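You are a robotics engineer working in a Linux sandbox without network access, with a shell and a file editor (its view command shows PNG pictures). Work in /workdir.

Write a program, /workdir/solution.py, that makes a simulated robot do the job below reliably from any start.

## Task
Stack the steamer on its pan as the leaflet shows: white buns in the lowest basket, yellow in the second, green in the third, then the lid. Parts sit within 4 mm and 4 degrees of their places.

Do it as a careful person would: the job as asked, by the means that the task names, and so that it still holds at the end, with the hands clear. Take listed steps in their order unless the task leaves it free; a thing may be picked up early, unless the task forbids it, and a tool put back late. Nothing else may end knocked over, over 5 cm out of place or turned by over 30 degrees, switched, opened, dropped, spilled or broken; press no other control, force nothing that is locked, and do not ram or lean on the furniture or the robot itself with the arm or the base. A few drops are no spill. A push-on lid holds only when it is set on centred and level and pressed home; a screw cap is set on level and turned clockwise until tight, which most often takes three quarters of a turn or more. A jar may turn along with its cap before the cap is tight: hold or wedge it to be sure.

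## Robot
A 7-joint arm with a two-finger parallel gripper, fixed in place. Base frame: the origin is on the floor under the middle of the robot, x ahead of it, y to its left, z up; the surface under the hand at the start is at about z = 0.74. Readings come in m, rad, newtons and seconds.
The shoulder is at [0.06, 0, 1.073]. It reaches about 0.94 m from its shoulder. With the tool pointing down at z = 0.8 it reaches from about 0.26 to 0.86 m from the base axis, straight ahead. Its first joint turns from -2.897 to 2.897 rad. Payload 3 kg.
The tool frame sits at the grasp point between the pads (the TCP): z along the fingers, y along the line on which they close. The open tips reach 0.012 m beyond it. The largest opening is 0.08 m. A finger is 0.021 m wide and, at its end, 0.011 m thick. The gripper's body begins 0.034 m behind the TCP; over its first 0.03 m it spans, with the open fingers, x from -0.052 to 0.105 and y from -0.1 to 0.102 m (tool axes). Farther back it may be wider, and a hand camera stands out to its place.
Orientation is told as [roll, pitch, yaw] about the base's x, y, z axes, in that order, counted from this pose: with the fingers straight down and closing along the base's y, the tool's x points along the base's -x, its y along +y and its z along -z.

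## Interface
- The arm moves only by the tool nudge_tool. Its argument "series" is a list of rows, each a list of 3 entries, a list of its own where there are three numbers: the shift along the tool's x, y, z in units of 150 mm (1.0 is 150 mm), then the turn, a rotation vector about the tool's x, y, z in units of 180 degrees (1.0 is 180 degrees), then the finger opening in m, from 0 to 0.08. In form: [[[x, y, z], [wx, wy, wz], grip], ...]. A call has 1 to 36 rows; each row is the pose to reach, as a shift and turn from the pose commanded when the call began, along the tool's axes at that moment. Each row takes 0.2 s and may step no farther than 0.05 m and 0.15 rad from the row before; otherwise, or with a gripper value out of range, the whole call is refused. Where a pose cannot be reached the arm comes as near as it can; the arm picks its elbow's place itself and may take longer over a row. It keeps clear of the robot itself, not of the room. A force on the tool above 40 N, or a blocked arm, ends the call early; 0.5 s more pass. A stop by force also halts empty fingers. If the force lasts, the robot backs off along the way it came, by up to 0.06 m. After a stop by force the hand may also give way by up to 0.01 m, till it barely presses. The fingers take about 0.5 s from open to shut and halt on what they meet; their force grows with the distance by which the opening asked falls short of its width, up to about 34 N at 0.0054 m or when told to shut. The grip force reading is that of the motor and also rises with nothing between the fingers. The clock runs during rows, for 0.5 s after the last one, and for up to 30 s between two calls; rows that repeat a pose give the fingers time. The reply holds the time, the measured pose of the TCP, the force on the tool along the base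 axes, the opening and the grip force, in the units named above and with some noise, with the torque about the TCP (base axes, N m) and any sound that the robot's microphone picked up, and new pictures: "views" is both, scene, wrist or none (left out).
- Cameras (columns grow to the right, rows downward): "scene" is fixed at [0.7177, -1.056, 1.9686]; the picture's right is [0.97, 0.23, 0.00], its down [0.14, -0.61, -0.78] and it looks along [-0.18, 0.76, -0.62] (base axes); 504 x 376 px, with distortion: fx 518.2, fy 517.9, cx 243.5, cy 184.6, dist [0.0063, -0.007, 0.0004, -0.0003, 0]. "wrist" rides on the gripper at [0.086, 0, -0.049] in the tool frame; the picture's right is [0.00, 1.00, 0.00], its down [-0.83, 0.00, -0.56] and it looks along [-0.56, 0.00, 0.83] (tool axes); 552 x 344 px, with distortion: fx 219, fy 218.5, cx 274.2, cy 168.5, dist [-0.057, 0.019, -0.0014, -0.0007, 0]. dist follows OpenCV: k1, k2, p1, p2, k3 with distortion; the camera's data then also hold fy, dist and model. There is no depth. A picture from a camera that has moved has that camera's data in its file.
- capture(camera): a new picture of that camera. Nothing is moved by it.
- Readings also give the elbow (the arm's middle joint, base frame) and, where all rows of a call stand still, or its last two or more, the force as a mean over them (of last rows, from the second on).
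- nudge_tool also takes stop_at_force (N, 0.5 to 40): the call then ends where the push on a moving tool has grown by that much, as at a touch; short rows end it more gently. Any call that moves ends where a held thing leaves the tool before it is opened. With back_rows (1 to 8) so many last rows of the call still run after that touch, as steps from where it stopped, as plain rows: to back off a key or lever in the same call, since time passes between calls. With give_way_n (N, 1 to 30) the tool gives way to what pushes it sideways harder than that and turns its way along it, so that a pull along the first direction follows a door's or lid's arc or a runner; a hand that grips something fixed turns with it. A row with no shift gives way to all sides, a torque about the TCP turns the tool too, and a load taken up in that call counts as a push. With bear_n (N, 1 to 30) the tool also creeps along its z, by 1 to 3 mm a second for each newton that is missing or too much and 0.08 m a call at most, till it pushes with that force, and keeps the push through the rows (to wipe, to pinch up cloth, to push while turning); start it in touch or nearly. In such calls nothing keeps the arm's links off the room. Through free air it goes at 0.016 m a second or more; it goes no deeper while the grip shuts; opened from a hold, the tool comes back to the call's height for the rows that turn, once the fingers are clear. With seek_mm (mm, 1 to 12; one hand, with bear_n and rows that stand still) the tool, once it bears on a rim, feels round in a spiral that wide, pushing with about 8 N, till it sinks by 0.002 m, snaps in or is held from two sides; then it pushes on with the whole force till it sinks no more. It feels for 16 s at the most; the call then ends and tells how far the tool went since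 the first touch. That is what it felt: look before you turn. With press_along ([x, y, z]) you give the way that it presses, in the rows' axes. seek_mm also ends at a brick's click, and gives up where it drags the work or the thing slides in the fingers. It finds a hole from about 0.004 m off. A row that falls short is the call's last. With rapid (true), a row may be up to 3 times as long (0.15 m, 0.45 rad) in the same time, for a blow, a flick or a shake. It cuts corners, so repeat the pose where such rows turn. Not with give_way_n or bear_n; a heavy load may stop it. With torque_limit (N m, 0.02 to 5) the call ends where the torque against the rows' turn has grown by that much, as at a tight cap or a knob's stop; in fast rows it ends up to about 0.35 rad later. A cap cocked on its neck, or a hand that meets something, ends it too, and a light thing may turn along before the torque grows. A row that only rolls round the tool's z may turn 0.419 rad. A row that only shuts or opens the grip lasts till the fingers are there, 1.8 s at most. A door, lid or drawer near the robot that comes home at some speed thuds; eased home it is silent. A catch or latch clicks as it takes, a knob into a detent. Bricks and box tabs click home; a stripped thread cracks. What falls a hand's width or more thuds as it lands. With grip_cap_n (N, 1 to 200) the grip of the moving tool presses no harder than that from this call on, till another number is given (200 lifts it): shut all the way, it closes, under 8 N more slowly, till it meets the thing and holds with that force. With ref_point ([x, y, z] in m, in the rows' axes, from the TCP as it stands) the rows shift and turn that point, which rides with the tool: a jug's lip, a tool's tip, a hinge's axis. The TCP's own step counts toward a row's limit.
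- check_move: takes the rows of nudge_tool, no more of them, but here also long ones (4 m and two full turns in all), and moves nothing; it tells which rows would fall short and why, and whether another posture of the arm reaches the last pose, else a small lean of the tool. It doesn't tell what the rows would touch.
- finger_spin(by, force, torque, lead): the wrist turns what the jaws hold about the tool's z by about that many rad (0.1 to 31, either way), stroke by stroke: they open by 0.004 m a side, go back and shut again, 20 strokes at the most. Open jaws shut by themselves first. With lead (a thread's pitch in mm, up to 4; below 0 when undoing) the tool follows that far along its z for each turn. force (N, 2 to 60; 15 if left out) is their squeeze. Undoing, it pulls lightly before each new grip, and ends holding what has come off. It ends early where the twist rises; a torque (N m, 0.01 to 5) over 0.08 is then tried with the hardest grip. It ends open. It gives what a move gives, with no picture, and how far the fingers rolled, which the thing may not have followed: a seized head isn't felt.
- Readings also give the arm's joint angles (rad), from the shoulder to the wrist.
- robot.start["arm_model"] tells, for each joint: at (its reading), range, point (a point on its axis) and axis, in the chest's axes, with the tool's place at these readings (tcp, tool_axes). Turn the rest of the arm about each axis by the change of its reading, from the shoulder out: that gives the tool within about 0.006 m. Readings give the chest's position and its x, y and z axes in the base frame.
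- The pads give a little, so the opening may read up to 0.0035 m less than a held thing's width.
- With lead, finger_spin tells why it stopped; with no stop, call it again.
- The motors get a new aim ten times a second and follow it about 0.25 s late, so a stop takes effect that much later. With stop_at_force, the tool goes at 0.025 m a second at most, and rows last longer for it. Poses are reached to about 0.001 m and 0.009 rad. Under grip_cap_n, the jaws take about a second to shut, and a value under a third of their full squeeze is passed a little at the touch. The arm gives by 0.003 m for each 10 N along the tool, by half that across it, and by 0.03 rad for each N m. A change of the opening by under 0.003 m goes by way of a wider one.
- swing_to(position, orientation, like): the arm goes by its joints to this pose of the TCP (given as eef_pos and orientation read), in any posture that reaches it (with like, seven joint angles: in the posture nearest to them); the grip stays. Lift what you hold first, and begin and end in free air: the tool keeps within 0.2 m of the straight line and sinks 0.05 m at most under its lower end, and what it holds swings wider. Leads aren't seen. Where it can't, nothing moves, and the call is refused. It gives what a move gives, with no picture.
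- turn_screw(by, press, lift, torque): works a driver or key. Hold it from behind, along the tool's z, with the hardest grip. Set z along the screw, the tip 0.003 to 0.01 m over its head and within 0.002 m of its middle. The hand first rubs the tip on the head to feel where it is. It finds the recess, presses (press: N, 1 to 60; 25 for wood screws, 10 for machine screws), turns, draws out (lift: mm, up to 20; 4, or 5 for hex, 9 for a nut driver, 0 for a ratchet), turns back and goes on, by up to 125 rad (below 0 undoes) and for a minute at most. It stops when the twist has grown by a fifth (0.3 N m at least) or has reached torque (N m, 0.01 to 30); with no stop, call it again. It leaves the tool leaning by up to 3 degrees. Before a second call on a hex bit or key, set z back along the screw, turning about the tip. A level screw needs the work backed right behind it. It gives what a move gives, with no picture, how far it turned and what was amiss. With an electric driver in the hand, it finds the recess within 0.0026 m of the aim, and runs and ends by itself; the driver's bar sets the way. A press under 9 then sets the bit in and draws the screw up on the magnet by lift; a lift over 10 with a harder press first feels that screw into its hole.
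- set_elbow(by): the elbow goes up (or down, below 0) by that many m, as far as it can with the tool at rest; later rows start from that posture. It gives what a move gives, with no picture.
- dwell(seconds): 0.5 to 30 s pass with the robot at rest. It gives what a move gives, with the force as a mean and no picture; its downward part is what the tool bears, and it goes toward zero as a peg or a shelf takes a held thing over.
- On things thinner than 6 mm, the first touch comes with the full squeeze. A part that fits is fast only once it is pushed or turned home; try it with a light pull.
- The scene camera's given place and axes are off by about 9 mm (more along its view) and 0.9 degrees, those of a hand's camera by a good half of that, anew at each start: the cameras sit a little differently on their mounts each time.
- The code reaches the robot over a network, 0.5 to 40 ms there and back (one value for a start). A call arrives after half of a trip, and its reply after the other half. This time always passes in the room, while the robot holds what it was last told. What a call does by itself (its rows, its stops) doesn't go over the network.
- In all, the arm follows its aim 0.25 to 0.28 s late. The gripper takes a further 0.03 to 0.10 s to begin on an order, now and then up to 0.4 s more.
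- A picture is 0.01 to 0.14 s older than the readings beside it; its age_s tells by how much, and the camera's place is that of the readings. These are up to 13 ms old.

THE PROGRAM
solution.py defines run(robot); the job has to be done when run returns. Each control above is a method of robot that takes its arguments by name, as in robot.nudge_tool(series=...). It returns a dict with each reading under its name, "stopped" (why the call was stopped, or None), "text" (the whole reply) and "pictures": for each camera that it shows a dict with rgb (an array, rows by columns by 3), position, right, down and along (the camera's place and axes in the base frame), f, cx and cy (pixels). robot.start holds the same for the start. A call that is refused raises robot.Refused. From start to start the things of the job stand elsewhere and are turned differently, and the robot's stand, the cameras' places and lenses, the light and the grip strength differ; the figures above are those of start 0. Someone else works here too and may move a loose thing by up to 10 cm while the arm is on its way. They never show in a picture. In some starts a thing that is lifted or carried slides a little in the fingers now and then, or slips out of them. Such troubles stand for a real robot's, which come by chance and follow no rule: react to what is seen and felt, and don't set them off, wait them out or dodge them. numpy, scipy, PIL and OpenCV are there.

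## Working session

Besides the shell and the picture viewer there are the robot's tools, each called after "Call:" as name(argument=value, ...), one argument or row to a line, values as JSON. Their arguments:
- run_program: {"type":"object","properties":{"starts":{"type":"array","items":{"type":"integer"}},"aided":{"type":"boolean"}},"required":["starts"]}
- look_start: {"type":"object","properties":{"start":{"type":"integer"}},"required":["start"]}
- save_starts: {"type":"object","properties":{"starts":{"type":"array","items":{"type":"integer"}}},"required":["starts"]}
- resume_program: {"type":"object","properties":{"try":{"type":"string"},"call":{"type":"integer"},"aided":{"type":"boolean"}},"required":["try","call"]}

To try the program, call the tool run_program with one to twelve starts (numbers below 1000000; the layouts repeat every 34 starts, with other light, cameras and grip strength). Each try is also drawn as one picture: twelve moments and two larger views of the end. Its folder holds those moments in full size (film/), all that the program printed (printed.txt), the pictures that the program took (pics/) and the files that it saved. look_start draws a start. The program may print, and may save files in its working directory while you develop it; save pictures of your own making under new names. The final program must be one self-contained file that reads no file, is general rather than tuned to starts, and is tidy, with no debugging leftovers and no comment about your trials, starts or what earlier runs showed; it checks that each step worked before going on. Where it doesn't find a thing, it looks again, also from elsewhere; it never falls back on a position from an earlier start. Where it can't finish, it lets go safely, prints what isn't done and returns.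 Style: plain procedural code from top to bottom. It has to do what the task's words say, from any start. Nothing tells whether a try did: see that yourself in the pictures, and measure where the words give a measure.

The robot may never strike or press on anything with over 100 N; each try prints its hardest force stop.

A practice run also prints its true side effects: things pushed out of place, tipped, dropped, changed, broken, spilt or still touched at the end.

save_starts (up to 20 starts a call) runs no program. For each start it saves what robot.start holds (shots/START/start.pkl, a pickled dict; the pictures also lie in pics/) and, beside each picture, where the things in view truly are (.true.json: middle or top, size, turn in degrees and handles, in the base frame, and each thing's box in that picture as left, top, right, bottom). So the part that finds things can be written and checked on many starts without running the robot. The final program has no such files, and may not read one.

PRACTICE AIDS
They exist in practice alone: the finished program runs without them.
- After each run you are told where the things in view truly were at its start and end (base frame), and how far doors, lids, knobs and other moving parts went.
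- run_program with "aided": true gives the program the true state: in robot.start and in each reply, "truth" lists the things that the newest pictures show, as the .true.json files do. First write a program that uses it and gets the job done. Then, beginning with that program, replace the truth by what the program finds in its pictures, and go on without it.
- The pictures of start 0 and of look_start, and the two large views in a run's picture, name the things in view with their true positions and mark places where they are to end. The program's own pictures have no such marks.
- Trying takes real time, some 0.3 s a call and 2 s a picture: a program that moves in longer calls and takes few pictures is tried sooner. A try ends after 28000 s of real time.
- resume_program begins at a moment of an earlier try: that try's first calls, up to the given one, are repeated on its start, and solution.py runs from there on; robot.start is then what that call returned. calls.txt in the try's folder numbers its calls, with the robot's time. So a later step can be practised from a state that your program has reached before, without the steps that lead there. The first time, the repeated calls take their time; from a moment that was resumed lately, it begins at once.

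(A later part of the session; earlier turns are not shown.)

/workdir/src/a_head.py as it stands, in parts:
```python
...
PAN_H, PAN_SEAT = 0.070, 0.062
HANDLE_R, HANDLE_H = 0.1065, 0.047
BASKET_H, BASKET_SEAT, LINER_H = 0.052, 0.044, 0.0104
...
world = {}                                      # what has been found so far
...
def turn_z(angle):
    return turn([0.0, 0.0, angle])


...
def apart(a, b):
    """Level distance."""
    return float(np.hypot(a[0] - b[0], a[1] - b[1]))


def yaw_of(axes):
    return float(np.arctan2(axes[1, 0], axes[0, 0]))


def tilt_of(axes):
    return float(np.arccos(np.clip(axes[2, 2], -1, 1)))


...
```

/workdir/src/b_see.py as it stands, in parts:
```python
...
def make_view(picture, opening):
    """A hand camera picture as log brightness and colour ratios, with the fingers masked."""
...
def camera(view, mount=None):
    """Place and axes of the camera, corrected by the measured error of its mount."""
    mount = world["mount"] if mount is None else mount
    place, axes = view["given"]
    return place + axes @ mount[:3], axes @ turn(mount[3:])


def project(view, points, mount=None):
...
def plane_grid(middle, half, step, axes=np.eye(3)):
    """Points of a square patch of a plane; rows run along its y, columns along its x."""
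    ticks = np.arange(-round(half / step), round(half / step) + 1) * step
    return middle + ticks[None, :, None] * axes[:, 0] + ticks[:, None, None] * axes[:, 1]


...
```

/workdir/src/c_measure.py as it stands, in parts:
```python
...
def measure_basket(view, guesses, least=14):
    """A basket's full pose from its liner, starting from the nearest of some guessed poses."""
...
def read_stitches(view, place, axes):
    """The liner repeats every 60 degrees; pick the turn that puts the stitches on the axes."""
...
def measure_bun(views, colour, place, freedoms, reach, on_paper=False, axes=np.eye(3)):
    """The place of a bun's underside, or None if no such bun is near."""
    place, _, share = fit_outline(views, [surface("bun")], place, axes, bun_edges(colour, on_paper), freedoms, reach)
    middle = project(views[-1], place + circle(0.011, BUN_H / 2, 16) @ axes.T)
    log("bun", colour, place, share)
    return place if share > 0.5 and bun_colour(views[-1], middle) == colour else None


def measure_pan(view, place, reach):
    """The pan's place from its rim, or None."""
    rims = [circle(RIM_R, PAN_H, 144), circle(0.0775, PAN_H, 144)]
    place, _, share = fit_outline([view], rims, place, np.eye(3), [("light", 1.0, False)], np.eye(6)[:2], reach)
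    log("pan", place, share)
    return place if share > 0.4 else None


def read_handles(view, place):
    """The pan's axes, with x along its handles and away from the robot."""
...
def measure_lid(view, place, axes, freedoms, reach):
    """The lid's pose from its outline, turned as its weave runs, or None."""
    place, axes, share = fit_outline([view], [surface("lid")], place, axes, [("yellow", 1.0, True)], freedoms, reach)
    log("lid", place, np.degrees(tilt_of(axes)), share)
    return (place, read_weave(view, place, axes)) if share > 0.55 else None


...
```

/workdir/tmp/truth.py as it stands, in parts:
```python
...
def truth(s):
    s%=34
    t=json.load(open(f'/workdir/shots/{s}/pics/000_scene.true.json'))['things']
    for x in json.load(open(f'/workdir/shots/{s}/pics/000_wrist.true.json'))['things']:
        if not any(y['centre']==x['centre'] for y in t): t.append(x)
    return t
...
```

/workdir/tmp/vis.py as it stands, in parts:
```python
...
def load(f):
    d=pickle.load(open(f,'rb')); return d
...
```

```bash
cd /workdir; cat src/c_measure.py
```

```text
# ---------------------------------------------------------------- measuring from close by

def moved_by(place, axes, change):
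    """A pose after a shift and a turn (six numbers, base axes)."""
    return place + change[:3], turn(change[3:]) @ axes


def find_holes(view, place, axes):
    """Pixels of the dark holes in a liner that lies about at this basket pose."""
    step = 0.0005
    grid = plane_grid(place + LINER_H * axes[:, 2], 0.085, step, axes)
    light, yellow, free = flatten(view, grid, "light", "yellow", "free")
    paper = blur(light - 0.5 * yellow, 2.8)
    dark = blur(paper, 6.5) - paper
    holes = []
    for row, column in peaks(dark * ndimage.minimum_filter(free, 17), 0.03, 13):
        around = np.array([column, row]) + circle(0.006 / step, 0, 16)[:, :2]
        if around.min() < 0 or around.max() > len(grid) - 1:
            continue
        ring = sample(paper, around)
        if ring.min() - paper[row, column] < max(0.06, 0.8 * np.ptp(ring)) or sample(yellow, around).mean() > 0.4:
            continue
        point = grid[row, column].copy()
        for axis, (a, b, c) in enumerate((dark[row, column - 1:column + 2], dark[row - 1:row + 2, column])):
            point += axes[:, axis] * step * (a - c) / (2 * (a - 2 * b + c))
        holes.append(point)
    return project(view, np.array(holes).reshape(-1, 3))


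def on_liner(view, pixels, place, axes):
    """Where the pixels' rays meet the liner, in the basket's own x and y."""
    eye, camera_axes = camera(view)
    flat = cv2.undistortPointsIter(pixels.reshape(-1, 1, 2), view["lens"], view["dist"], None, None, (3, 20, 1e-8))
    rays = np.c_[flat.reshape(-1, 2), np.ones(len(pixels))] @ camera_axes.T @ axes
    start = (eye - place) @ axes
    return (start + rays * (LINER_H - start[2]) / rays[:, 2:])[:, :2]


def pair_holes(view, pixels, place, axes, within):
    """The liner's holes that were seen, and their pixels."""
    gaps = np.linalg.norm(on_liner(view, pixels, place, axes)[:, None] - LINER_HOLES[:, :2], axis=2)
    close = gaps.min(axis=1) < within
    return LINER_HOLES[gaps.argmin(axis=1)[close]], pixels[close]


def fit_liner(view, pixels, place, axes):
    """Refine a basket's pose on the holes seen: (holes that fit, place, axes)."""
    for within in (0.005, 0.003, 0.0015):
        holes, seen = pair_holes(view, pixels, place, axes, within)
        if len(holes) < 7:
            return 0, place, axes

        def errors(change):
            p, R = moved_by(place, axes, change)
            return np.r_[(project(view, p + holes @ R.T) - seen).ravel(), change[3:]]

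        change = least_squares(errors, np.zeros(6), loss="soft_l1", f_scale=0.5, x_scale=0.01, max_nfev=25).x
        place, axes = moved_by(place, axes, change)
    return len(pair_holes(view, pixels, place, axes, 0.0006)[0]), place, axes


def measure_basket(view, guesses, least=14):
    """A basket's full pose from its liner, starting from the nearest of some guessed poses."""
    shifts = np.array(list(itertools.product(np.arange(-4, 5) * 0.003, repeat=2)))
    best = (0, None, None)
    for place, axes in guesses:
        pixels = find_holes(view, place, axes)
        if len(pixels) < least:
            continue
        points = on_liner(view, pixels, place, axes)[None] - shifts[:, None]
        tries = []
        for yaw in np.radians(np.arange(-30, 30, 5)):
            gaps = np.linalg.norm(points[:, :, None] - (LINER_HOLES @ turn_z(yaw).T)[:, :2], axis=3).min(axis=2)
            score = np.exp(-0.5 * (gaps / 0.0025) ** 2).sum(axis=1)
            tries += [(score[i], yaw, i) for i in np.argsort(-score)[:2]]
        for _, yaw, i in sorted(tries, reverse=True)[:4]:
            fit = fit_liner(view, pixels, place + axes[:, :2] @ shifts[i], axes @ turn_z(yaw))
            best = max(best, fit, key=lambda result: result[0])
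        if best[0] >= max(least, 0.8 * len(pixels)):
            break
    if best[0] < least:
        return None
    count, place, axes = fit_liner(view, find_holes(view, *best[1:]), *best[1:])
    return (place, axes) if count >= least else None


def read_stitches(view, place, axes):
    """The liner repeats every 60 degrees; pick the turn that puts the stitches on the axes."""
    eye = camera(view)[0]
    darkness = np.zeros(3)
    for sixth, quarter in itertools.product(range(3), range(4)):
        angle = sixth * np.pi / 3 + quarter * np.pi / 2
        across = np.radians(np.arange(-10, 10.1, 0.5))
        collar = RIM_R * heading(angle + across)[:, None] + np.linspace(0.038, 0.048, 5)[:, None] * UP
        points = place + collar @ axes.T
        pixels = project(view, points)
        if unit(eye - points[20, 2]) @ axes @ heading(angle) > 0.2 and sample(view["free"], pixels).min() > 0.5:
            light = sample(view["light"], pixels).mean(axis=1)
            darkness[sixth] = max(darkness[sixth], min(light[:8].mean(), light[-8:].mean()) - light[14:27].mean())
    return axes @ turn_z(darkness.argmax() * np.pi / 3) if darkness.max() > 0.04 else None


def surface(kind):
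    return np.concatenate([circle(radius, height) for radius, height in PROFILES[kind]])


def edge_profiles(view, shape, place, axes, weights, offsets):
    """Along a shape's outline: its points, their normals in the picture, and the edge strength across."""
    normals = circle(1, 0, 72)[:, :2]
    pixels = project(view, place + shape @ axes.T)
    outmost = (pixels @ normals.T).argmax(axis=0)
    across = pixels[outmost][:, None] + offsets[:, None] * normals[:, None]
    beside = np.array([-1.5, 0, 1.5])[:, None, None, None] * (normals[:, None, ::-1] * [1, -1])
    strength = 0
    for channel, weight, signed in weights:
        values = sample(view[channel], across + beside).mean(axis=0)
        drop = -weight * ndimage.gaussian_filter1d(values, 3, axis=1, order=1, mode="nearest") * 4
        strength = strength + (drop if signed else np.abs(drop))
    free = sample(view["free"], across) > 0.99
    usable = free[:, len(offsets) // 2]
    strength = strength * ndimage.minimum_filter1d(free, 9, axis=1)
    return shape[outmost][usable], normals[usable], strength[usable], pixels[outmost][usable]


def fit_outline(views, shapes, place, axes, weights, freedoms, reach):
    """Fit outlines to the edges in the views: (place, axes, share of the outline that fits).

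    The freedoms are rows of six numbers; the first two are searched as far as reach.
    """
    freedoms = np.array(freedoms, float)
    ticks = np.arange(-reach, reach + 1e-9, 0.001)
    tries = np.array(list(itertools.product(ticks, ticks)))
    score = np.zeros(len(tries))
    for view, shape in itertools.product(views, shapes):
        scale = view["lens"][0, 0] / np.linalg.norm(place - camera(view)[0])
        half = int(8 * (reach * scale + 2))
        offsets = np.arange(-half, half + 1) / 4
        points, normals, strength, pixels = edge_profiles(view, shape, place, axes, weights, offsets)
        rates = [((project(view, place + 0.001 * way[:3] + points @ axes.T) - pixels) * normals).sum(axis=1) / 0.001
                 for way in freedoms[:2]]
        columns = np.clip(np.round(4 * tries @ np.array(rates)).astype(int) + half, 0, 2 * half)
        score += np.tanh(strength / 0.12)[np.arange(len(points)), columns].sum(axis=1)
    place = place + tries[score.argmax()] @ freedoms[:2, :3]

    share = 0.0
    for half in (12, 8, 6):
        offsets = np.arange(-half - 12, half + 13) / 4
        edges, rays = [], 0
        for view, shape in itertools.product(views, shapes):
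            points, normals, strength, pixels = edge_profiles(view, shape, place, axes, weights, offsets)
            strength = strength[:, 12:-12]
            top = strength.argmax(axis=1)
            clear = (top > 0) & (top < 2 * half) & (strength.max(axis=1) > 0.012)
            aim = (pixels * normals).sum(axis=1) + (top - half) / 4
            edges.append((view, points[clear], normals[clear], aim[clear]))
            rays += len(points)
        if sum(len(edge[1]) for edge in edges) < 12:
            return place, axes, 0.0

        def errors(amounts):
            p, R = moved_by(place, axes, amounts @ freedoms)
            misses = [(project(v, p + points @ R.T) * normals).sum(axis=1) - aim for v, points, normals, aim in edges]
            return np.concatenate(misses + [amounts @ freedoms * [100, 100, 100, 5, 5, 5]])

        fit = least_squares(errors, np.zeros(len(freedoms)), loss="cauchy", f_scale=0.5, x_scale=0.01, max_nfev=25)
        place, axes = moved_by(place, axes, fit.x @ freedoms)
        share = np.sum(np.abs(fit.fun[:-6]) < 1.0) / rays
    return place, axes, share


def bun_edges(colour, on_paper):
    if colour != "white":
        return [("yellow", 1.0, True)]
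    return [("light", 2.0, False), ("yellow", 2.0, False)] if on_paper else [("light", 1.0, True)]


def measure_bun(views, colour, place, freedoms, reach, on_paper=False, axes=np.eye(3)):
    """The place of a bun's underside, or None if no such bun is near."""
    place, _, share = fit_outline(views, [surface("bun")], place, axes, bun_edges(colour, on_paper), freedoms, reach)
    middle = project(views[-1], place + circle(0.011, BUN_H / 2, 16) @ axes.T)
    log("bun", colour, place, share)
    return place if share > 0.5 and bun_colour(views[-1], middle) == colour else None


def measure_pan(view, place, reach):
    """The pan's place from its rim, or None."""
    rims = [circle(RIM_R, PAN_H, 144), circle(0.0775, PAN_H, 144)]
    place, _, share = fit_outline([view], rims, place, np.eye(3), [("light", 1.0, False)], np.eye(6)[:2], reach)
    log("pan", place, share)
    return place if share > 0.4 else None


def read_handles(view, place):
    """The pan's axes, with x along its handles and away from the robot."""
    bar = np.array([[HANDLE_R, y, HANDLE_H] for y in np.linspace(-0.016, 0.016, 7)])
    legs = np.array([[x, side * 0.023, HANDLE_H] for x in (0.092, 0.096, 0.1) for side in (-1, 1)])
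    points = np.r_[bar, legs]
    across = np.r_[np.tile([0.006, 0, 0], (len(bar), 1)), np.tile([0, 0.006, 0], (len(legs), 1))]
    yaws = np.radians(np.arange(0, 360, 0.5))
    turns = Rotation.from_rotvec(yaws[:, None] * UP).as_matrix().transpose(0, 2, 1)
    light = [sample(view["light"], project(view, place + (points + k * across) @ turns)) for k in (-1, 0, 1)]
    darkness = np.clip(np.minimum(light[0], light[2]) - light[1], -0.3, 1).mean(axis=1)
    darkness = ndimage.gaussian_filter1d(darkness[:360] + darkness[360:], 2, mode="wrap")
    yaw = yaws[darkness.argmax()]
    log("handles", np.degrees(yaw), darkness.max())
    return turn_z(yaw if heading(yaw) @ place > 0 else yaw + np.pi) if darkness.max() > 0.15 else None


def measure_lid(view, place, axes, freedoms, reach):
    """The lid's pose from its outline, turned as its weave runs, or None."""
    place, axes, share = fit_outline([view], [surface("lid")], place, axes, [("yellow", 1.0, True)], freedoms, reach)
    log("lid", place, np.degrees(tilt_of(axes)), share)
    return (place, read_weave(view, place, axes)) if share > 0.55 else None


def read_weave(view, place, axes):
    """The lid's axes, turned by up to 45 degrees so that they run along its weave."""
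    step = 0.0005
    grid = plane_grid(place + LID_H * axes[:, 2], 0.065, step, axes)
    light, free = flatten(view, grid, "light", "free")
    local = (grid - place) @ axes
    radius = np.hypot(local[..., 0], local[..., 1])
    woven = (radius > 0.028) & (radius < 0.062) & (ndimage.minimum_filter(free, 9) > 0.5)
    detail = np.clip(blur(light, 1) - blur(light, 5), -0.08, 0.08)[woven]

    def stripes(angle):
        bins = np.round(local[woven] @ heading(angle) / (2 * step)).astype(int) + 80
        return np.sum(np.bincount(bins, detail) ** 2 / (np.bincount(bins) + 20))

    yaws = np.radians(np.arange(-44.75, 45, 0.5))
    return axes @ turn_z(max(yaws, key=lambda yaw: stripes(yaw) + stripes(yaw + np.pi / 2)))
```

```bash
cd /workdir; cat src/d_move.py
```

```text
# ---------------------------------------------------------------- the arm and what it could touch

def posture(places, axes):
    """The arm with its elbow up, for arrays of tool poses."""
    fingers = axes[..., 2]
    flange = places - WRIST_BACK * fingers
    forearm = unit(flange - arm["shoulder"]) * [1, 1, 0]
    for _ in range(5):
        aside = unit((forearm * fingers).sum(-1, keepdims=True) * fingers - forearm)
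        wrist = flange + WRIST_ASIDE * aside
        line = wrist - arm["shoulder"]
        span = np.linalg.norm(line, axis=-1)
        outward = unit(line * [1, 1, 0])
        at_wrist = np.arccos(np.clip((span ** 2 + FOREARM ** 2 - UPPER_ARM ** 2) / (2 * span * FOREARM), -1, 1))
        slope = (np.arcsin(line[:, 2] / span) - at_wrist - FOREARM_KINK)[:, None]
        forearm = outward * np.cos(slope) + UP * np.sin(slope)
    elbow = wrist - FOREARM * (outward * np.cos(slope + FOREARM_KINK) + UP * np.sin(slope + FOREARM_KINK))
    roll = np.arctan2((np.cross(axes[..., 0], aside) * fingers).sum(-1), (axes[..., 0] * aside).sum(-1))
    roll = wrap(roll - np.pi / 4) + np.pi / 4
    fits = ((span > SPAN_MIN) & (span < SPAN_MAX) & (roll > ROLL_MIN) & (roll < ROLL_MAX)
            & ((forearm * fingers).sum(-1) < 0.97) & ((aside * outward).sum(-1) < -0.3))
    return {"fits": fits, "span": span, "roll": roll, "wrist": wrist, "elbow": elbow,
            "forearm": forearm, "left": np.cross(aside, fingers)}


def hand_balls(opening):
    """Balls (x, y, z, radius) in the tool's axes that cover the hand."""
    balls = [(0, y, -0.057, 0.024) for y in (-0.08, -0.05, -0.017, 0.017, 0.05, 0.08)]
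    balls += [(0, y, z, 0.033) for y in (-0.072, -0.025, 0.025, 0.072) for z in (-0.088, -0.12)]
    balls += [(-0.034, 0, -0.068, 0.026), (0.088, 0, -0.054, 0.021), (0.055, 0, -0.075, 0.016)]
    balls += [(0, 0, z, 0.052) for z in (-0.15, -0.2, -0.25)]
    for side, x in itertools.product((-1, 1), (-0.006, 0.006)):
        balls += [(x, side * (opening / 2 + y), z, r)
                  for y, z, r in ((0.0055, 0.0065, 0.0057), (0.008, -0.008, 0.007), (0.013, -0.025, 0.008))]
    return np.array(balls)


def load_balls():
    """Balls in the tool's axes that cover what the hand holds."""
    held = arm["held"]
    if held is None:
        return np.zeros((0, 4))
    if held["kind"] in COLOURS:
        points, radius = circle(0.012, 0.0125, 6), 0.0125
    else:
        points, radius = np.r_[circle(0.07, 0.01, 16), circle(0.04, 0.01, 8), circle(0.072, 0.03, 16)], 0.01
    return np.c_[held["p"] + points @ held["R"].T, np.full(len(points), radius)]


def rings_of(thing):
    """A thing as upright rings: (x, y, inner radius, outer radius, top)."""
    x, y, z = thing["p"]
    if thing["kind"] in COLOURS:
        return [(x, y, -1, BUN_R, z + 0.022), (x, y, -1, 0.018, z + BUN_H)]
    if thing["kind"] == "lid":
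        return [(x, y, -1, LID_R, z + LID_H), (x, y, -1, KNOB_R, z + KNOB_H)]
    if thing["kind"] == "basket":
        return [(x, y, -1, 0.075, z + LINER_H), (x, y, 0.068, RIM_R, z + BASKET_SEAT),
                (x, y, 0.0765, RIM_R, z + BASKET_H)]
    if "R" not in thing:
        return [(x, y, -1, HANDLE_R, z + PAN_H)]
    handles = [thing["p"] + side * 0.085 * thing["R"][:, 0] for side in (-1, 1)]
    return [(x, y, -1, RIM_R, z + PAN_H)] + [(h[0], h[1], -1, 0.033, z + HANDLE_H + 0.005) for h in handles]


def obstacles(skip=None, levels=0):
    """Rings for all things but one; levels raises the stack to that many baskets."""
    things = [thing for thing in world["loose"] + world["stack"] + world["laid"] if thing is not skip]
    rings = [(0, 0, -1, 0.01, 0)] + [ring for thing in things for ring in rings_of(thing)]
    if world["pan"]:
        rings += rings_of(world["pan"])
        if levels > len(world["stack"]):
            x, y, z = world["pan"]["p"]
            rings.append((x, y, -1, RIM_R, z + PAN_H + levels * BASKET_SEAT))
    return np.array(rings)


def outside(a, b):
    """Distance from a corner, given the distances from its two faces."""
    return np.where((a > 0) & (b > 0), np.hypot(a, b), np.maximum(a, b))


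def gap_to(points, rings):
    """Distance of points from the rings, the tray's rim and the leaflet."""
    radius = np.hypot(points[..., 0, None] - rings[:, 0], points[..., 1, None] - rings[:, 1])
    gap = outside(np.maximum(rings[:, 2] - radius, radius - rings[:, 3]), points[..., 2, None] - rings[:, 4]).min(-1)
    if world["tray"]:
        local = (points - world["tray"]["p"]) @ world["tray"]["R"]
        from_rim = np.abs(np.abs(local[..., :2]).max(-1) - TRAY_HALF + 0.004) - 0.004
        gap = np.minimum(gap, outside(from_rim, local[..., 2] - TRAY_H))
    if world["leaflet"]:
        x, y, z = np.moveaxis((points - world["leaflet"]["p"]) @ world["leaflet"]["R"], -1, 0)
        in_front = outside(z * np.sin(LEAFLET_LEAN) - x * np.cos(LEAFLET_LEAN), z - LEAFLET_H)
        gap = np.minimum(gap, outside(in_front, np.abs(y) - LEAFLET_HALF) - 0.004)
    return gap


def clearance(places, axes, opening, rings, loaded=False):
    """The least gap round the hand and forearm at each pose; -1 where the arm can't take it."""
    limbs = posture(places, axes)
    balls = np.r_[hand_balls(opening), load_balls()] if loaded else hand_balls(opening)
    hand = places[:, None] + balls[:, :3] @ axes.transpose(0, 2, 1)
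    links = np.array([(-0.012, 0, 0.054), (0.035, 0, 0.054), (0.075, 0, 0.06), (0.08, -0.06, 0.046),
                      (0.075, -0.12, 0.048), (0.04, -0.18, 0.058), (0, -0.24, 0.064), (0, -0.3, 0.064)])
    forearm = (limbs["wrist"][:, None] + links[:, :1] * limbs["left"][:, None]
               + links[:, 1:2] * limbs["forearm"][:, None])
    body = balls[:, 3] > 0.015
    gaps = np.c_[gap_to(hand, rings) - balls[:, 3],
                 hand[:, body, 2] - balls[body, 3] - world["table"] - TRAY_FLOOR,
                 gap_to(forearm, rings) - links[:, 2] - 0.008]
    return np.where(limbs["fits"], gaps.min(axis=1), -1)


def pull_in_reach(place, axes, margin=0.015):
    """The place, shifted towards or away from the shoulder until the arm reaches it with ease."""
    outward = unit((place - arm["shoulder"]) * [1, 1, 0])
    for _ in range(3):
        span = posture(place[None], axes[None])["span"][0]
        place = place + outward * (np.clip(span, SPAN_MIN + margin, SPAN_MAX - margin) - span)
    return place


# ---------------------------------------------------------------- moving

def take_reading(reply):
    arm["p"] = np.array(reply["eef_pos"], float)
    arm["R"] = Rotation.from_euler("xyz", reply["orientation"]).as_matrix() @ TOOL_DOWN
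    arm["width"], arm["elbow"] = reply["grip_width"], np.array(reply["elbow"], float)
    return reply


def photo():
    return make_view(arm["robot"].capture(camera="wrist")["pictures"]["wrist"], arm["width"])


def follow(places, axes, **options):
    """Take the tool through closely spaced poses. Returns why it stopped early, or None."""
    done = 0
    while done < len(places):
        rows = []
        for place, pose in zip(places[done:done + 36], axes[done:done + 36]):
            spin = Rotation.from_matrix(arm["R"].T @ pose).as_rotvec()
            if np.linalg.norm(spin) > 2.8:
                break
            rows.append([((place - arm["p"]) @ arm["R"] / 0.15).tolist(), (spin / np.pi).tolist(), arm["grip"]])
        done += len(rows)
        try:
            reply = take_reading(arm["robot"].nudge_tool(series=rows, **options))
        except arm["robot"].Refused as refusal:
            raise Trouble(f"a move was refused: {refusal}")
        if reply["stopped"]:
            log("stopped", reply["stopped"], arm["p"], reply["contact_force"])
        check_hold()
        if reply["stopped"]:
            return reply["stopped"]
    return None


def check_hold():
    held = arm["held"]
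    if held and arm["width"] < 0.5 * held["width"]:
        arm["held"] = None
        raise Trouble(f"the {name_of(held['kind'])} slipped out")


def name_of(kind):
    return f"{kind} bun" if kind in COLOURS else kind


def glide(place, axes, step=0.025, force=None):
    """Move in a straight line; with force, stop at a touch. Returns why it stopped, or None."""
    spin = Rotation.from_matrix(axes @ arm["R"].T).as_rotvec()
    count = int(max(np.linalg.norm(place - arm["p"]) / step, np.linalg.norm(spin) / 0.1)) + 1
    shares = np.r_[np.arange(1, count + 1) / count, 1][:, None]
    return follow(arm["p"] + shares * (place - arm["p"]), Rotation.from_rotvec(shares * spin).as_matrix() @ arm["R"],
                  **({"stop_at_force": force} if force else {}))


def settle(place, axes):
    """Correct the last millimetre."""
    for _ in range(3):
        twist = Rotation.from_matrix(axes @ arm["R"].T).magnitude()
        if np.linalg.norm(place - arm["p"]) < 0.0005 and twist < 0.007:
            return
        if glide(place, axes):
            raise Trouble("the hand was stopped")


def set_grip(opening, cap=None):
    arm["grip"] = float(opening)
    rows = [[[0, 0, 0], [0, 0, 0], arm["grip"]]] * 3
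    take_reading(arm["robot"].nudge_tool(series=rows, **({"grip_cap_n": cap} if cap else {})))


def to_polar(place, axes):
    """A pose as azimuth and radius about the shoulder, height, roll, and the rest of its turn."""
    offset = place - arm["shoulder"]
    azimuth = np.arctan2(offset[1], offset[0])
    yaw = np.arctan2(axes[1, 1], axes[0, 1]) - np.pi / 2
    rest = Rotation.from_matrix(tool_axes(yaw).T @ axes).as_rotvec()
    return np.r_[azimuth, np.hypot(*offset[:2]), place[2], wrap(yaw - azimuth - np.pi / 4) + np.pi / 4, rest]


def from_polar(polar):
    places = arm["shoulder"] * [1, 1, 0] + polar[:, 1:2] * heading(polar[:, 0]) + polar[:, 2:3] * UP
    yaws = Rotation.from_rotvec((polar[:, :1] + polar[:, 3:4]) * UP).as_matrix()
    return places, yaws @ TOOL_DOWN @ Rotation.from_rotvec(polar[:, 4:]).as_matrix()


def smooth_path(corners, step):
    """Closely spaced poses through polar corners, starting and ending gently."""
    path = [corners[0]]
    for a, b in zip(corners, corners[1:]):
        change = np.abs(b - a)
        length = np.linalg.norm([change[0] * max(a[1], b[1]), change[1], change[2]])
        twist = np.hypot(abs(b[0] + b[3] - a[0] - a[3]), np.linalg.norm(change[4:]))
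        count = int(np.ceil(max(length / step, twist / 0.125) - 1e-6))
        path += [a + (b - a) * (i + 1) / count for i in range(count)]
    path = np.array([path[0]] + path + [path[-1]] * 3)
    return from_polar((path[:-2] + 2 * path[1:-1] + path[2:]) / 4)


def plan_path(place, axes):
    """The lowest clear way to a pose: up, round the shoulder and down again."""
    start, goal = to_polar(arm["p"], arm["R"]), to_polar(place, axes)
    rings, best = obstacles(), (-np.inf, None)
    low, high = sorted((start[2], goal[2]))
    plans = [(None, None)] + [(height, radii) for height in np.arange(high, max(high + 0.01, world["table"] + 0.46), 0.04)
                              for radii in ((0, 1), (0.42, 0.68), (0.5, 0.55))]
    for height, radii in plans:
        corners = [start, goal]
        if height is not None:
            raised = [np.r_[end[:2], height, end[3:]] for end in corners]
            pulled = [np.r_[end[0], np.clip(end[1], *radii), end[2:]] for end in raised]
            for end in raised:
                end[1] = apart(pull_in_reach(*(part[0] for part in from_polar(end[None])), margin=0.002), arm["shoulder"])
            corners = [start, raised[0], *(pulled if radii[0] else []), raised[1], goal]
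        path = smooth_path(corners, 0.03 if arm["held"] else 0.04)
        gaps = clearance(*path, arm["width"], rings, loaded=True)
        needed = np.full(len(gaps), 0.025)
        for end in (0, -1):
            away = np.linalg.norm(path[0] - path[0][end], axis=1)
            needed = np.minimum(needed, gaps[end] - 0.002 + 0.15 * away + (gaps[end] < -0.5) * 20 * away)
        spare = (gaps - needed).min()
        best = max(best, (spare, path), key=lambda option: option[0])
        if spare >= 0:
            break
    log("path", height, radii, best[0])
    return best[1] if best[0] > -0.015 else None


def travel(place, axes):
    """Go to a pose in free air and arrive with the elbow up."""
    path = plan_path(place, axes)
    if path is None:
        raise Trouble("there is no clear way")
    if follow(*path) or np.linalg.norm(place - arm["p"]) > 0.02:
        raise Trouble("the arm was held up")
    off = np.linalg.norm(arm["elbow"] - posture(arm["p"][None], arm["R"][None])["elbow"][0])
    if off > 0.05:
        take_reading(arm["robot"].set_elbow(by=0.3))
        log("elbow", off, np.linalg.norm(arm["elbow"] - posture(arm["p"][None], arm["R"][None])["elbow"][0]))
        check_hold()


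def roll_needed(places, axes):
    """How far the wrist has to roll from where it is."""
    return np.abs(posture(places, axes)["roll"] - posture(arm["p"][None], arm["R"][None])["roll"])


def look_at(point, distance, leans, roll=None, clear=0.0):
    """Picture of a point from the easiest free direction. The view is 25 degrees off the tool's axis."""
    axes = np.array([tool_axes(yaw, lean) for lean in leans for yaw in np.radians(np.arange(0, 360, 10))])
    sight = axes @ unit(CAMERA_ALONG + [0.19, 0, 0])
    eyes = point - distance * sight
    places = eyes - axes @ CAMERA_AT
    rings = obstacles()
    cost = np.repeat(np.arange(len(leans)), 36) * 1.5
    cost += roll_needed(places, axes) if roll is None else np.abs(posture(places, axes)["roll"] - roll)
    cost += np.where(clearance(places, axes, OPEN, rings, loaded=True) > 0.02, 0, np.inf)
    if world["stack"] and apart(point, world["pan"]["p"]) > RIM_R:
        line = point - sight[:, None] * np.linspace(0.03, distance, 8)[:, None]
        top = world["stack"][-1]["p"]
        cost += 10 * (gap_to(line, np.array([[*top[:2], -1, RIM_R + clear, top[2] + BASKET_H]])).min(axis=1) < 0)
    if not np.isfinite(cost.min()):
        raise Trouble("there is no place to look from")
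    travel(places[cost.argmin()], axes[cost.argmin()])
    return photo()
```

```bash
cd /workdir; cat lib0.py; ls tmp; cat tmp/truth.py; cat tmp/cal.py; cat tmp/t_spot.py; ls runs; ls runs/005_start1 runs/006_start1; nproc
```

```text
import numpy as np, cv2, pickle
from scipy.spatial.transform import Rotation as Rot
R0=np.diag([-1.,1.,-1.])
CAM_P=np.array([0.086,0,-0.049]); CAM_R=np.array([[0,1,0],[-0.828,0,-0.5607],[-0.5607,0,0.828]]).T
S={}
def rot_of(r): return Rot.from_euler('xyz',r['orientation']).as_matrix()@R0
def upd(r):
    S['r']=r; S['p']=np.array(r['eef_pos']); S['R']=rot_of(r); return r
def Rz(a): return Rot.from_euler('z',a).as_matrix()
def down(yaw,tilt=0): return Rz(yaw)@R0@Rot.from_euler('y',tilt).as_matrix()
def move(robot,p,R=None,g=None,step=0.04,hold=0,**kw):
    p=np.array(p,float)
    if R is None: R=S['R']
    if g is None: g=S['g']
    S['g']=g
    while True:
        d=S['R'].T@(p-S['p']); w=Rot.from_matrix(S['R'].T@R).as_rotvec()
        n=max(1,int(np.ceil(max(np.linalg.norm(d)/step,np.linalg.norm(w)/0.14))))
        m=min(n,36-hold)
        rows=[[list(d*(i+1)/n/0.15),list(w*(i+1)/n/np.pi),g] for i in range(m)]
        rows+=[rows[-1]]*hold
        r=upd(robot.nudge_tool(series=rows,**kw))
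        if m==n or r['stopped']: break
    if r['stopped']: print('STOP',r['stopped'])
    return r
def campose(c,R): return np.array(c)-R@CAM_P
def snap(robot,name,cam='wrist'):
    r=robot.capture(camera=cam)
    pic=r['pictures'][cam]
    pickle.dump(dict(pic=pic,p=S['p'],R=S['R'],truth=r.get('truth')),open(name+'.pkl','wb'))
    return pic
a.png
arm.py
b.png
cal.py
col.py
corr1.npy
hull.py
leaf.png
leaf.py
leaf2.py
m_scene_0.png
m_scene_12.png
m_scene_24.png
m_wrist_0.png
m_wrist_12.png
m_wrist_24.png
mont.py
p0.png
p1.png
p2.png
p3.png
prof.py
t_spot.py
truth.py
vis.py
import json,numpy as np
def truth(s):
    s%=34
    t=json.load(open(f'/workdir/shots/{s}/pics/000_scene.true.json'))['things']
    for x in json.load(open(f'/workdir/shots/{s}/pics/000_wrist.true.json'))['things']:
        if not any(y['centre']==x['centre'] for y in t): t.append(x)
    return t
if __name__=='__main__':
  for s in range(34):
    t=truth(s); P=lambda k:[np.array(x['centre'][:2]) for x in t if k(x['name'])]
    pan=P(lambda n:'pan' in n)[0]; buns=P(lambda n:n.endswith('bun')); bs=P(lambda n:'basket' in n); lid=P(lambda n:'lid' in n)[0]
    r=lambda p:round(np.hypot(p[0]-0.06,p[1]),2).item()
    g=P(lambda n:n=='green bun')
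    print(s,'pan',r(pan),'lid',r(lid),'bask',[r(b) for b in bs],'buns',sorted(r(b) for b in buns)[:1],sorted(r(b) for b in buns)[-3:],'bun-pan',round(min(np.linalg.norm(b-pan) for b in buns),3),round(min(np.linalg.norm(b-pan) for b in g),3),'bb',round(min(np.linalg.norm(a-b) for a in buns for b in buns if a is not b),3),'bask-pan',round(min(np.linalg.norm(b-pan) for b in bs),3))
import sys; sys.path.insert(0,'tmp')
from vis import *
from scipy.optimize import least_squares
from scipy import ndimage as ndi
def pattern(r=(0.018,0.0345,0.051)):
    P=[[0,0]]
    for k,rr in enumerate(r):
        n=6*(k+1); P+=[[rr*np.cos(2*np.pi*i/n),rr*np.sin(2*np.pi*i/n)] for i in range(n)]
    return np.array(P)
def dots(C,xy,z):
    res=0.0004;half=0.07
    im=ortho(C,xy,z,half,res).astype(np.float32)
    g=np.log(im[...,2]+im[...,1]+10)
    d=cv2.GaussianBlur(g,(0,0),8)-cv2.GaussianBlur(g,(0,0),3.5)
    pk=np.argwhere((d==ndi.maximum_filter(d,15))&(d>0.1))
    out=[]
    for y,x in pk:
        if min(x,y)<16 or max(x,y)>len(d)-17: continue
        a=np.linspace(0,6.28,16); ring=ndi.map_coordinates(g,[y+13*np.sin(a),x+13*np.cos(a)],order=1)
        if ring.min()-g[y,x]<0.25: continue
        dx=(d[y,x-1]-d[y,x+1])/2/(d[y,x-1]+d[y,x+1]-2*d[y,x]); dy=(d[y-1,x]-d[y+1,x])/2/(d[y-1,x]+d[y+1,x]-2*d[y,x])
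        out.append([xy[0]-half+(x+dx)*res,xy[1]+half-(y+dy)*res,z])
    return np.array(out)
if __name__=='__main__':
    pics=[load(f'runs/006_start1/c{k}.pkl')['pic'] for k in range(12)]
    xy=np.array([0.425,-0.037]); yaw=np.radians(-85)
    def W(x):
        P=pattern(x[10:13]); c,s=np.cos(x[9]),np.sin(x[9])
        return np.c_[P@np.array([[c,s],[-s,c]]),np.zeros(37)]+x[6:9]
    x=np.r_[np.zeros(6),xy,0.748,yaw,0.018,0.0345,0.051]
    for it in range(3):
        obs=[]
        for p in pics:
            C=cam(p,x[:6]); D=dots(C,x[6:8],x[8]); M=W(x)
            dd=np.linalg.norm(D[:,None]-M,axis=2); j=dd.argmin(1); ok=dd.min(1)<(0.007 if it==0 else 0.002)
            obs.append((j[ok],proj(C,D[ok])))
        f=lambda x: np.concatenate([(proj(cam(p,x[:6]),W(x)[j])-uv).ravel() for p,(j,uv) in zip(pics,obs)])
        s=least_squares(f,x,loss='soft_l1',f_scale=0.2); x=s.x
        print(np.round(x,5),np.degrees(x[9]),s.fun.std())
    for p,(j,uv) in zip(pics,obs):
        e=proj(cam(p,x[:6]),W(x)[j])-uv; print(len(j),e.mean(0).round(2),e.std(0).round(2),p['age_s'])
    np.save('tmp/corr1.npy',x)
import sys,glob,pickle,time; sys.path.insert(0,'tmp')
from truth import truth
exec(open('src/a_head.py').read()+open('src/b_see.py').read())
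world.update(mount=np.zeros(6),table=0.74)
for s in [0, 2, 4, 5, 8, 10, 14, 15, 23, 25, 28, 31]:
    T=truth(s); t0=time.time()
    V=[make_view(pickle.load(open(f,'rb'))['pic'],0.08) for f in sorted(glob.glob(f'runs/007_start{s}/v*.pkl'))]
    F=[spot_things(v) for v in V]; t1=time.time()
    hit={i:[] for i in range(len(T))}; fp=[]
    for k,f in enumerate(F):
        for kind,p,sc in f:
            m=[i for i,t in enumerate(T) if kind in t['name'] and apart(p,t['centre'])<0.025]
            if m: hit[m[0]].append((sc,apart(p,T[m[0]]['centre'])))
            else: fp.append((k,kind,p[:2].round(2).tolist(),round(sc,2)))
    print(s,len(V),' '.join(f"{T[i]['name'].replace('steamer ','').replace('woven ','')[:3]}:{len(h)}/{max(h)[0]:.2f}/{max(h)[1]*1000:.0f}" if h else T[i]['name']+' MISS' for i,h in hit.items() if T[i]['name'] not in('leaflet','bun tray')),'FP',fp)
    world['pan']={'p':np.array([*T[0]['centre'][:2],0.74])}
    for o in (find_tray(V),find_leaflet(V)): print('     ',o and (o['p'].round(3),round(np.degrees(yaw_of(o['R'])),1),round(o['score'],2)),end='')
    print([(t['centre'][:2],t['yaw']) for t in T if t['name'] in('leaflet','bun tray')],round(t1-t0,1),round(time.time()-t1,1))
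002_start1
004_start1
005_start1
006_start1
007_start0
007_start10
007_start14
007_start15
007_start2
007_start23
007_start25
007_start28
007_start31
007_start4
007_start5
007_start8
008_start1
runs/005_start1:
b10.pkl
b11.pkl
bun0.pkl
bun1.pkl
calls.txt
film
film.png
l0.pkl
l1.pkl
l2.pkl
l3.pkl
l4.pkl
l5.pkl
l6.pkl
l7.pkl
lid0.pkl
lid1.pkl
pan0.pkl
pan1.pkl
pics
printed.txt
solution.py

runs/006_start1:
c0.pkl
c1.pkl
c10.pkl
c11.pkl
c2.pkl
c3.pkl
c4.pkl
c5.pkl
c6.pkl
c7.pkl
c8.pkl
c9.pkl
calls.txt
film
film.png
pics
printed.txt
s0.pkl
s1.pkl
solution.py
2
```

View /workdir/start0/pics/000_scene.png

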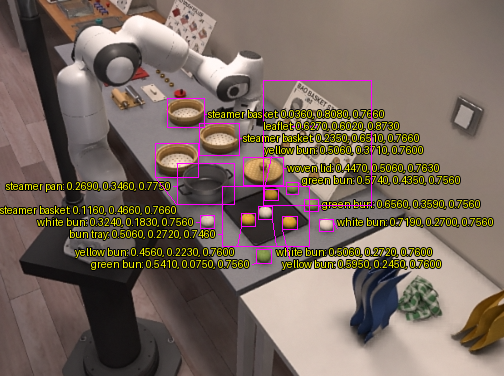

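```bash
cd /workdir; cat > tmp/t_meas.py <<'E'
import sys,glob,pickle,time; sys.path.insert(0,'tmp')
from truth import truth
def log(*a): print('   ',*a)
exec(open('src/a_head.py').read()+open('src/b_see.py').read()+open('src/c_measure.py').read())
np.set_printoptions(precision=4,suppress=True)
world.update(mount=np.load('tmp/corr1.npy')[:6],table=0.74)
print(np.load('tmp/corr1.npy'))
T=truth(1)
for t in T: print(t)
L=lambda n:(lambda d:make_view(d['pic'],0.08))(pickle.load(open(n,'rb')))
def near(kind,v):
    e,a=camera(v); q=e+a[:,2]*(0.76-e[2])/a[2,2]
    return min((t for t in T if kind in t['name']),key=lambda t:apart(t['centre'],q))
for n in ['runs/005_start1/b10.pkl','runs/005_start1/b11.pkl']+[f'runs/006_start1/c{k}.pkl' for k in range(12)]:
    v=L(n); t=near('basket',v); t0=time.time()
    r=measure_basket(v,[(np.array([*t['centre'][:2],0.74])+[0.008,-0.006,0],np.eye(3))])
    if r:
        s=read_stitches(v,*r)
        print(n,r[0],t['centre'],t['yaw'],np.degrees(yaw_of(r[1])),np.degrees(tilt_of(r[1])),s is not None and np.degrees(yaw_of(s)),time.time()-t0)
    else: print(n,None)
for n in ['pan0','pan1']:
    v=L(f'runs/005_start1/{n}.pkl'); t=near('pan',v); t0=time.time()
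    p=measure_pan(v,np.array([*t['centre'][:2],0.74])+[0.006,-0.005,0],0.012)
    if p is not None: h=read_handles(v,p)
    print(n,p,t['centre'],t['yaw'],time.time()-t0,camera(v)[0])
for n in ['lid0','lid1']:
    v=L(f'runs/005_start1/{n}.pkl'); t=near('lid',v); t0=time.time()
    p=measure_lid(v,np.array([*t['centre'][:2],0.74])+[0.006,-0.005,0],np.eye(3),np.eye(6)[:2],0.012)
    print(n,p and (p[0],np.degrees(yaw_of(p[1]))),t['centre'],t['yaw'],time.time()-t0,camera(v)[0])
for n in ['bun0','bun1']:
    v=L(f'runs/005_start1/{n}.pkl'); t=near(' bun',v); t0=time.time()
    p=measure_bun([v],t['name'].split()[0],np.array(t['centre'])+[0.006,-0.005,-0.016],np.eye(6)[:2],0.012)
    print(n,p,t['centre'],time.time()-t0,camera(v)[0])
E
python3 tmp/t_meas.py
```

```text
[-0.0001  0.0008 -0.0063 -0.0031  0.002  -0.0117  0.4259 -0.0357  0.7504
 -1.4762  0.0182  0.0351  0.052 ]
{'name': 'steamer pan', 'centre': [0.379, -0.245, 0.775], 'size': [0.163, 0.219, 0.07], 'yaw': -95.0, 'tilt': 0, 'foot_top_z': [0.74, 0.81], 'box': [182, 202, 243, 232]}
{'name': 'steamer basket', 'centre': [0.425, -0.037, 0.766], 'size': [0.163, 0.163, 0.052], 'yaw': -85.0, 'tilt': 0, 'foot_top_z': [0.74, 0.792], 'box': [181, 196, 224, 216]}
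{'name': 'white bun', 'centre': [0.343, -0.398, 0.756], 'size': [0.049, 0.049, 0.032], 'yaw': 121.0, 'tilt': 0, 'foot_top_z': [0.74, 0.772], 'box': [214, 229, 230, 240]}
{'name': 'white bun', 'centre': [0.582, -0.429, 0.76], 'size': [0.049, 0.049, 0.032], 'yaw': -156.0, 'tilt': 0, 'foot_top_z': [0.744, 0.776], 'box': [284, 223, 298, 234]}
{'name': 'white bun', 'centre': [0.644, -0.632, 0.756], 'size': [0.049, 0.049, 0.032], 'yaw': -87.0, 'tilt': 0, 'foot_top_z': [0.74, 0.772], 'box': [337, 238, 352, 249]}
{'name': 'steamer basket', 'centre': [0.481, 0.218, 0.766], 'size': [0.163, 0.163, 0.052], 'yaw': -132.0, 'tilt': 0, 'foot_top_z': [0.74, 0.792], 'box': [173, 185, 210, 203]}
{'name': 'yellow bun', 'centre': [0.43, -0.465, 0.76], 'size': [0.049, 0.049, 0.032], 'yaw': -73.0, 'tilt': 0, 'foot_top_z': [0.744, 0.776], 'box': [248, 229, 264, 242]}
{'name': 'yellow bun', 'centre': [0.326, -0.618, 0.756], 'size': [0.049, 0.049, 0.032], 'yaw': -60.0, 'tilt': 0, 'foot_top_z': [0.74, 0.772], 'box': [241, 248, 258, 261]}
{'name': 'yellow bun', 'centre': [0.69, -0.529, 0.756], 'size': [0.049, 0.049, 0.032], 'yaw': 85.0, 'tilt': 0, 'foot_top_z': [0.74, 0.772], 'box': [328, 229, 343, 239]}
{'name': 'steamer basket', 'centre': [0.618, -0.027, 0.766], 'size': [0.163, 0.163, 0.052], 'yaw': 93.0, 'tilt': 0, 'foot_top_z': [0.74, 0.792], 'box': [225, 193, 266, 214]}
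{'name': 'green bun', 'centre': [0.339, -0.526, 0.756], 'size': [0.049, 0.049, 0.032], 'yaw': -105.0, 'tilt': 0, 'foot_top_z': [0.74, 0.772], 'box': [231, 239, 247, 251]}
{'name': 'green bun', 'centre': [0.45, -0.386, 0.76], 'size': [0.049, 0.049, 0.032], 'yaw': -96.0, 'tilt': 0, 'foot_top_z': [0.744, 0.776], 'box': [243, 224, 258, 234]}
{'name': 'green bun', 'centre': [0.667, -0.372, 0.756], 'size': [0.049, 0.049, 0.032], 'yaw': -123.0, 'tilt': 0, 'foot_top_z': [0.74, 0.772], 'box': [297, 219, 310, 229]}
{'name': 'woven lid', 'centre': [0.611, -0.243, 0.763], 'size': [0.15, 0.15, 0.046], 'yaw': -89.0, 'tilt': 0, 'foot_top_z': [0.74, 0.786], 'box': [250, 208, 292, 226]}
{'name': 'leaflet', 'centre': [0.819, -0.238, 0.873], 'size': [0.42, 0.193, 0.265], 'yaw': -89.0, 'tilt': 0, 'foot_top_z': [0.74, 1.005], 'box': [268, 143, 370, 231]}
runs/005_start1/b10.pkl [ 0.4258 -0.0357  0.7401] [0.425, -0.037, 0.766] -85.0 -24.58139273213914 0.204271470453167 False 0.3002333641052246
runs/005_start1/b11.pkl [ 0.4261 -0.0359  0.7399] [0.425, -0.037, 0.766] -85.0 -24.673671661034753 0.19379711960525187 False 0.19620156288146973
runs/006_start1/c0.pkl [ 0.426  -0.0357  0.74  ] [0.425, -0.037, 0.766] -85.0 -24.58863070341495 0.1950887815700405 False 0.2395462989807129
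runs/006_start1/c1.pkl [ 0.4259 -0.0356  0.7403] [0.425, -0.037, 0.766] -85.0 -24.57073984166963 0.22305784582162086 False 0.2243809700012207
runs/006_start1/c2.pkl [ 0.4259 -0.0357  0.74  ] [0.425, -0.037, 0.766] -85.0 -24.651172893008493 0.31767335821875214 False 0.21006131172180176
runs/006_start1/c3.pkl [ 0.4261 -0.0359  0.7399] [0.425, -0.037, 0.766] -85.0 -24.643204293894335 0.36358960941522256 False 0.20403790473937988
runs/006_start1/c4.pkl [ 0.4257 -0.0355  0.74  ] [0.425, -0.037, 0.766] -85.0 -24.6151484186993 0.2584756500469172 False 0.1920006275177002
runs/006_start1/c5.pkl [ 0.4259 -0.0359  0.7401] [0.425, -0.037, 0.766] -85.0 -24.608183865032608 0.18437688723743387 False 0.1911163330078125
runs/006_start1/c6.pkl [ 0.426  -0.0355  0.74  ] [0.425, -0.037, 0.766] -85.0 -24.6133678282995 0.14315753504592432 False 0.21049785614013672
runs/006_start1/c7.pkl [ 0.4259 -0.0355  0.7398] [0.425, -0.037, 0.766] -85.0 -24.80801889180604 0.4470221945025511 95.1915566412633 0.23652887344360352
runs/006_start1/c8.pkl [ 0.4259 -0.0357  0.7401] [0.425, -0.037, 0.766] -85.0 -24.712177420041016 0.30195146344475815 95.28718691680417 0.1985177993774414
runs/006_start1/c9.pkl [ 0.4261 -0.0358  0.7402] [0.425, -0.037, 0.766] -85.0 -24.621640431014193 0.17665399150979597 False 0.2031264305114746
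runs/006_start1/c10.pkl [ 0.4258 -0.0355  0.7402] [0.425, -0.037, 0.766] -85.0 -24.609996784342513 0.31844045724418085 False 0.20555448532104492
runs/006_start1/c11.pkl [ 0.426  -0.0356  0.7402] [0.425, -0.037, 0.766] -85.0 -24.550155150407594 0.14451179391482388 False 0.20549869537353516
    pan [ 0.3802 -0.2432  0.74  ] 0.9236111111111112
    handles 148.0 0.022149466
pan0 [ 0.3802 -0.2432  0.74  ] [0.379, -0.245, 0.775] -95.0 0.041349172592163086 [ 0.3797 -0.2439  1.0054]
    pan [ 0.3797 -0.2434  0.74  ] 0.8472222222222222
    handles 36.5 0.045638602
pan1 [ 0.3797 -0.2434  0.74  ] [0.379, -0.245, 0.775] -95.0 0.05387735366821289 [ 0.2653 -0.2433  0.9509]
    lid [ 0.6126 -0.2412  0.74  ] 0.0 1.0
lid0 (array([ 0.6126, -0.2412,  0.74  ]), np.float64(1.7500000000000002)) [0.611, -0.243, 0.763] -89.0 0.4457216262817383 [ 0.6126 -0.2426  1.0046]
    lid [ 0.6126 -0.2414  0.74  ] 0.0 0.9444444444444444
lid1 (array([ 0.6126, -0.2414,  0.74  ]), np.float64(1.7500000000000002)) [0.611, -0.243, 0.763] -89.0 0.4164297580718994 [ 0.499  -0.2434  0.9517]
    bun white [ 0.5827 -0.4276  0.744 ] 1.0
bun0 [ 0.5827 -0.4276  0.744 ] [0.582, -0.429, 0.76] 0.022811174392700195 [ 0.5766 -0.4181  1.0441]
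    bun white [ 0.582  -0.4277  0.744 ] 1.0
bun1 [ 0.582  -0.4277  0.744 ] [0.582, -0.429, 0.76] 0.02458357810974121 [ 0.4682 -0.4282  0.9541]
```

```bash
cd /workdir; cat > tmp/t_h.py <<'E'
exec(open('tmp/t_meas.py').read().split("for t in T: print")[0])
L=lambda n:(lambda d:make_view(d['pic'],0.08))(pickle.load(open(n,'rb')))
ims=[]
for n in ['pan0','pan1']:
    d=pickle.load(open(f'runs/005_start1/{n}.pkl','rb')); v=L(f'runs/005_start1/{n}.pkl')
    g=plane_grid(np.array([0.380,-0.2433,0.74+0.047]),0.125,0.0005,turn_z(np.radians(-5)))
    px=project(v,g).astype(np.float32)
    im=cv2.remap(d['pic']['rgb'],px,None,cv2.INTER_CUBIC)
    ims.append(im)
    ims.append(cv2.resize(d['pic']['rgb'][:,104:448],(501,501),interpolation=cv2.INTER_CUBIC))
im=np.vstack([np.hstack(ims[:2]),np.hstack(ims[2:])])
cv2.imwrite('tmp/a.png',np.clip(im[...,::-1]*1.5,0,255).astype(np.uint8))
E
python3 tmp/t_h.py
```

```text
[-0.0001  0.0008 -0.0063 -0.0031  0.002  -0.0117  0.4259 -0.0357  0.7504
 -1.4762  0.0182  0.0351  0.052 ]
```

View /workdir/tmp/a.png

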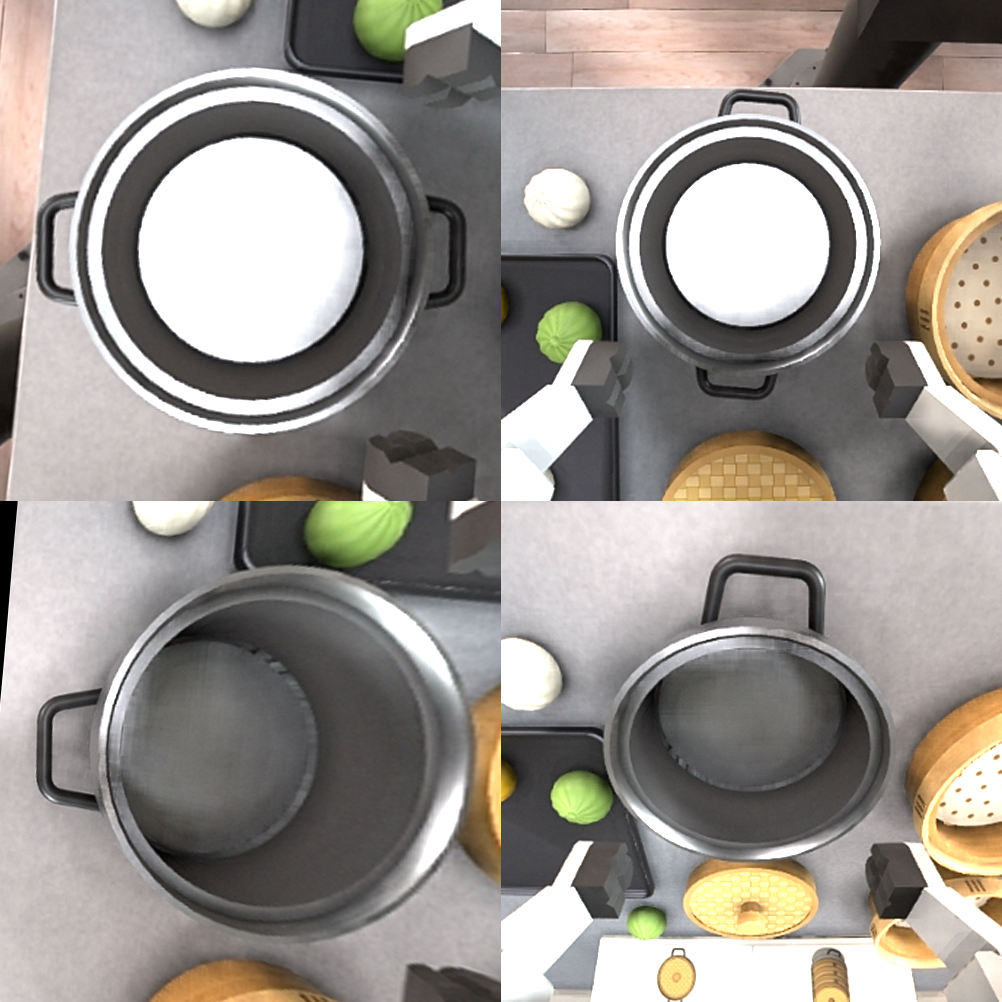

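```bash
cd /workdir; sed -i 's/HANDLE_R, HANDLE_H = 0.1065, 0.047/HANDLE_R, HANDLE_H = 0.1035, 0.047/' src/a_head.py
python3 - <<'E'
s=open('src/c_measure.py').read()
s=s.replace("legs = np.array([[x, side * 0.023, HANDLE_H] for x in (0.092, 0.096, 0.1) for side in (-1, 1)])","legs = np.array([[x, side * 0.025, HANDLE_H] for x in (0.092, 0.094, 0.096) for side in (-1, 1)])")
s=s.replace("np.tile([0.006, 0, 0], (len(bar), 1)), np.tile([0, 0.006, 0], (len(legs), 1))","np.tile([0.007, 0, 0], (len(bar), 1)), np.tile([0, 0.007, 0], (len(legs), 1))")
open('src/c_measure.py','w').write(s)
s=open('src/d_move.py').read()
s=s.replace("return [(x, y, -1, HANDLE_R, z + PAN_H)]","return [(x, y, -1, HANDLE_R + 0.006, z + PAN_H)]")
open('src/d_move.py','w').write(s)
E
python3 tmp/t_meas.py | grep -A1 -B1 handles
```

```text
    pan [ 0.3802 -0.2432  0.74  ] 0.9236111111111112
    handles 176.0 0.932771
pan0 [ 0.3802 -0.2432  0.74  ] [0.379, -0.245, 0.775] -95.0 0.04560589790344238 [ 0.3797 -0.2439  1.0054]
    pan [ 0.3797 -0.2434  0.74  ] 0.8472222222222222
    handles 176.0 0.29937223
pan1 [ 0.3797 -0.2434  0.74  ] [0.379, -0.245, 0.775] -95.0 0.05978870391845703 [ 0.2653 -0.2433  0.9509]
```

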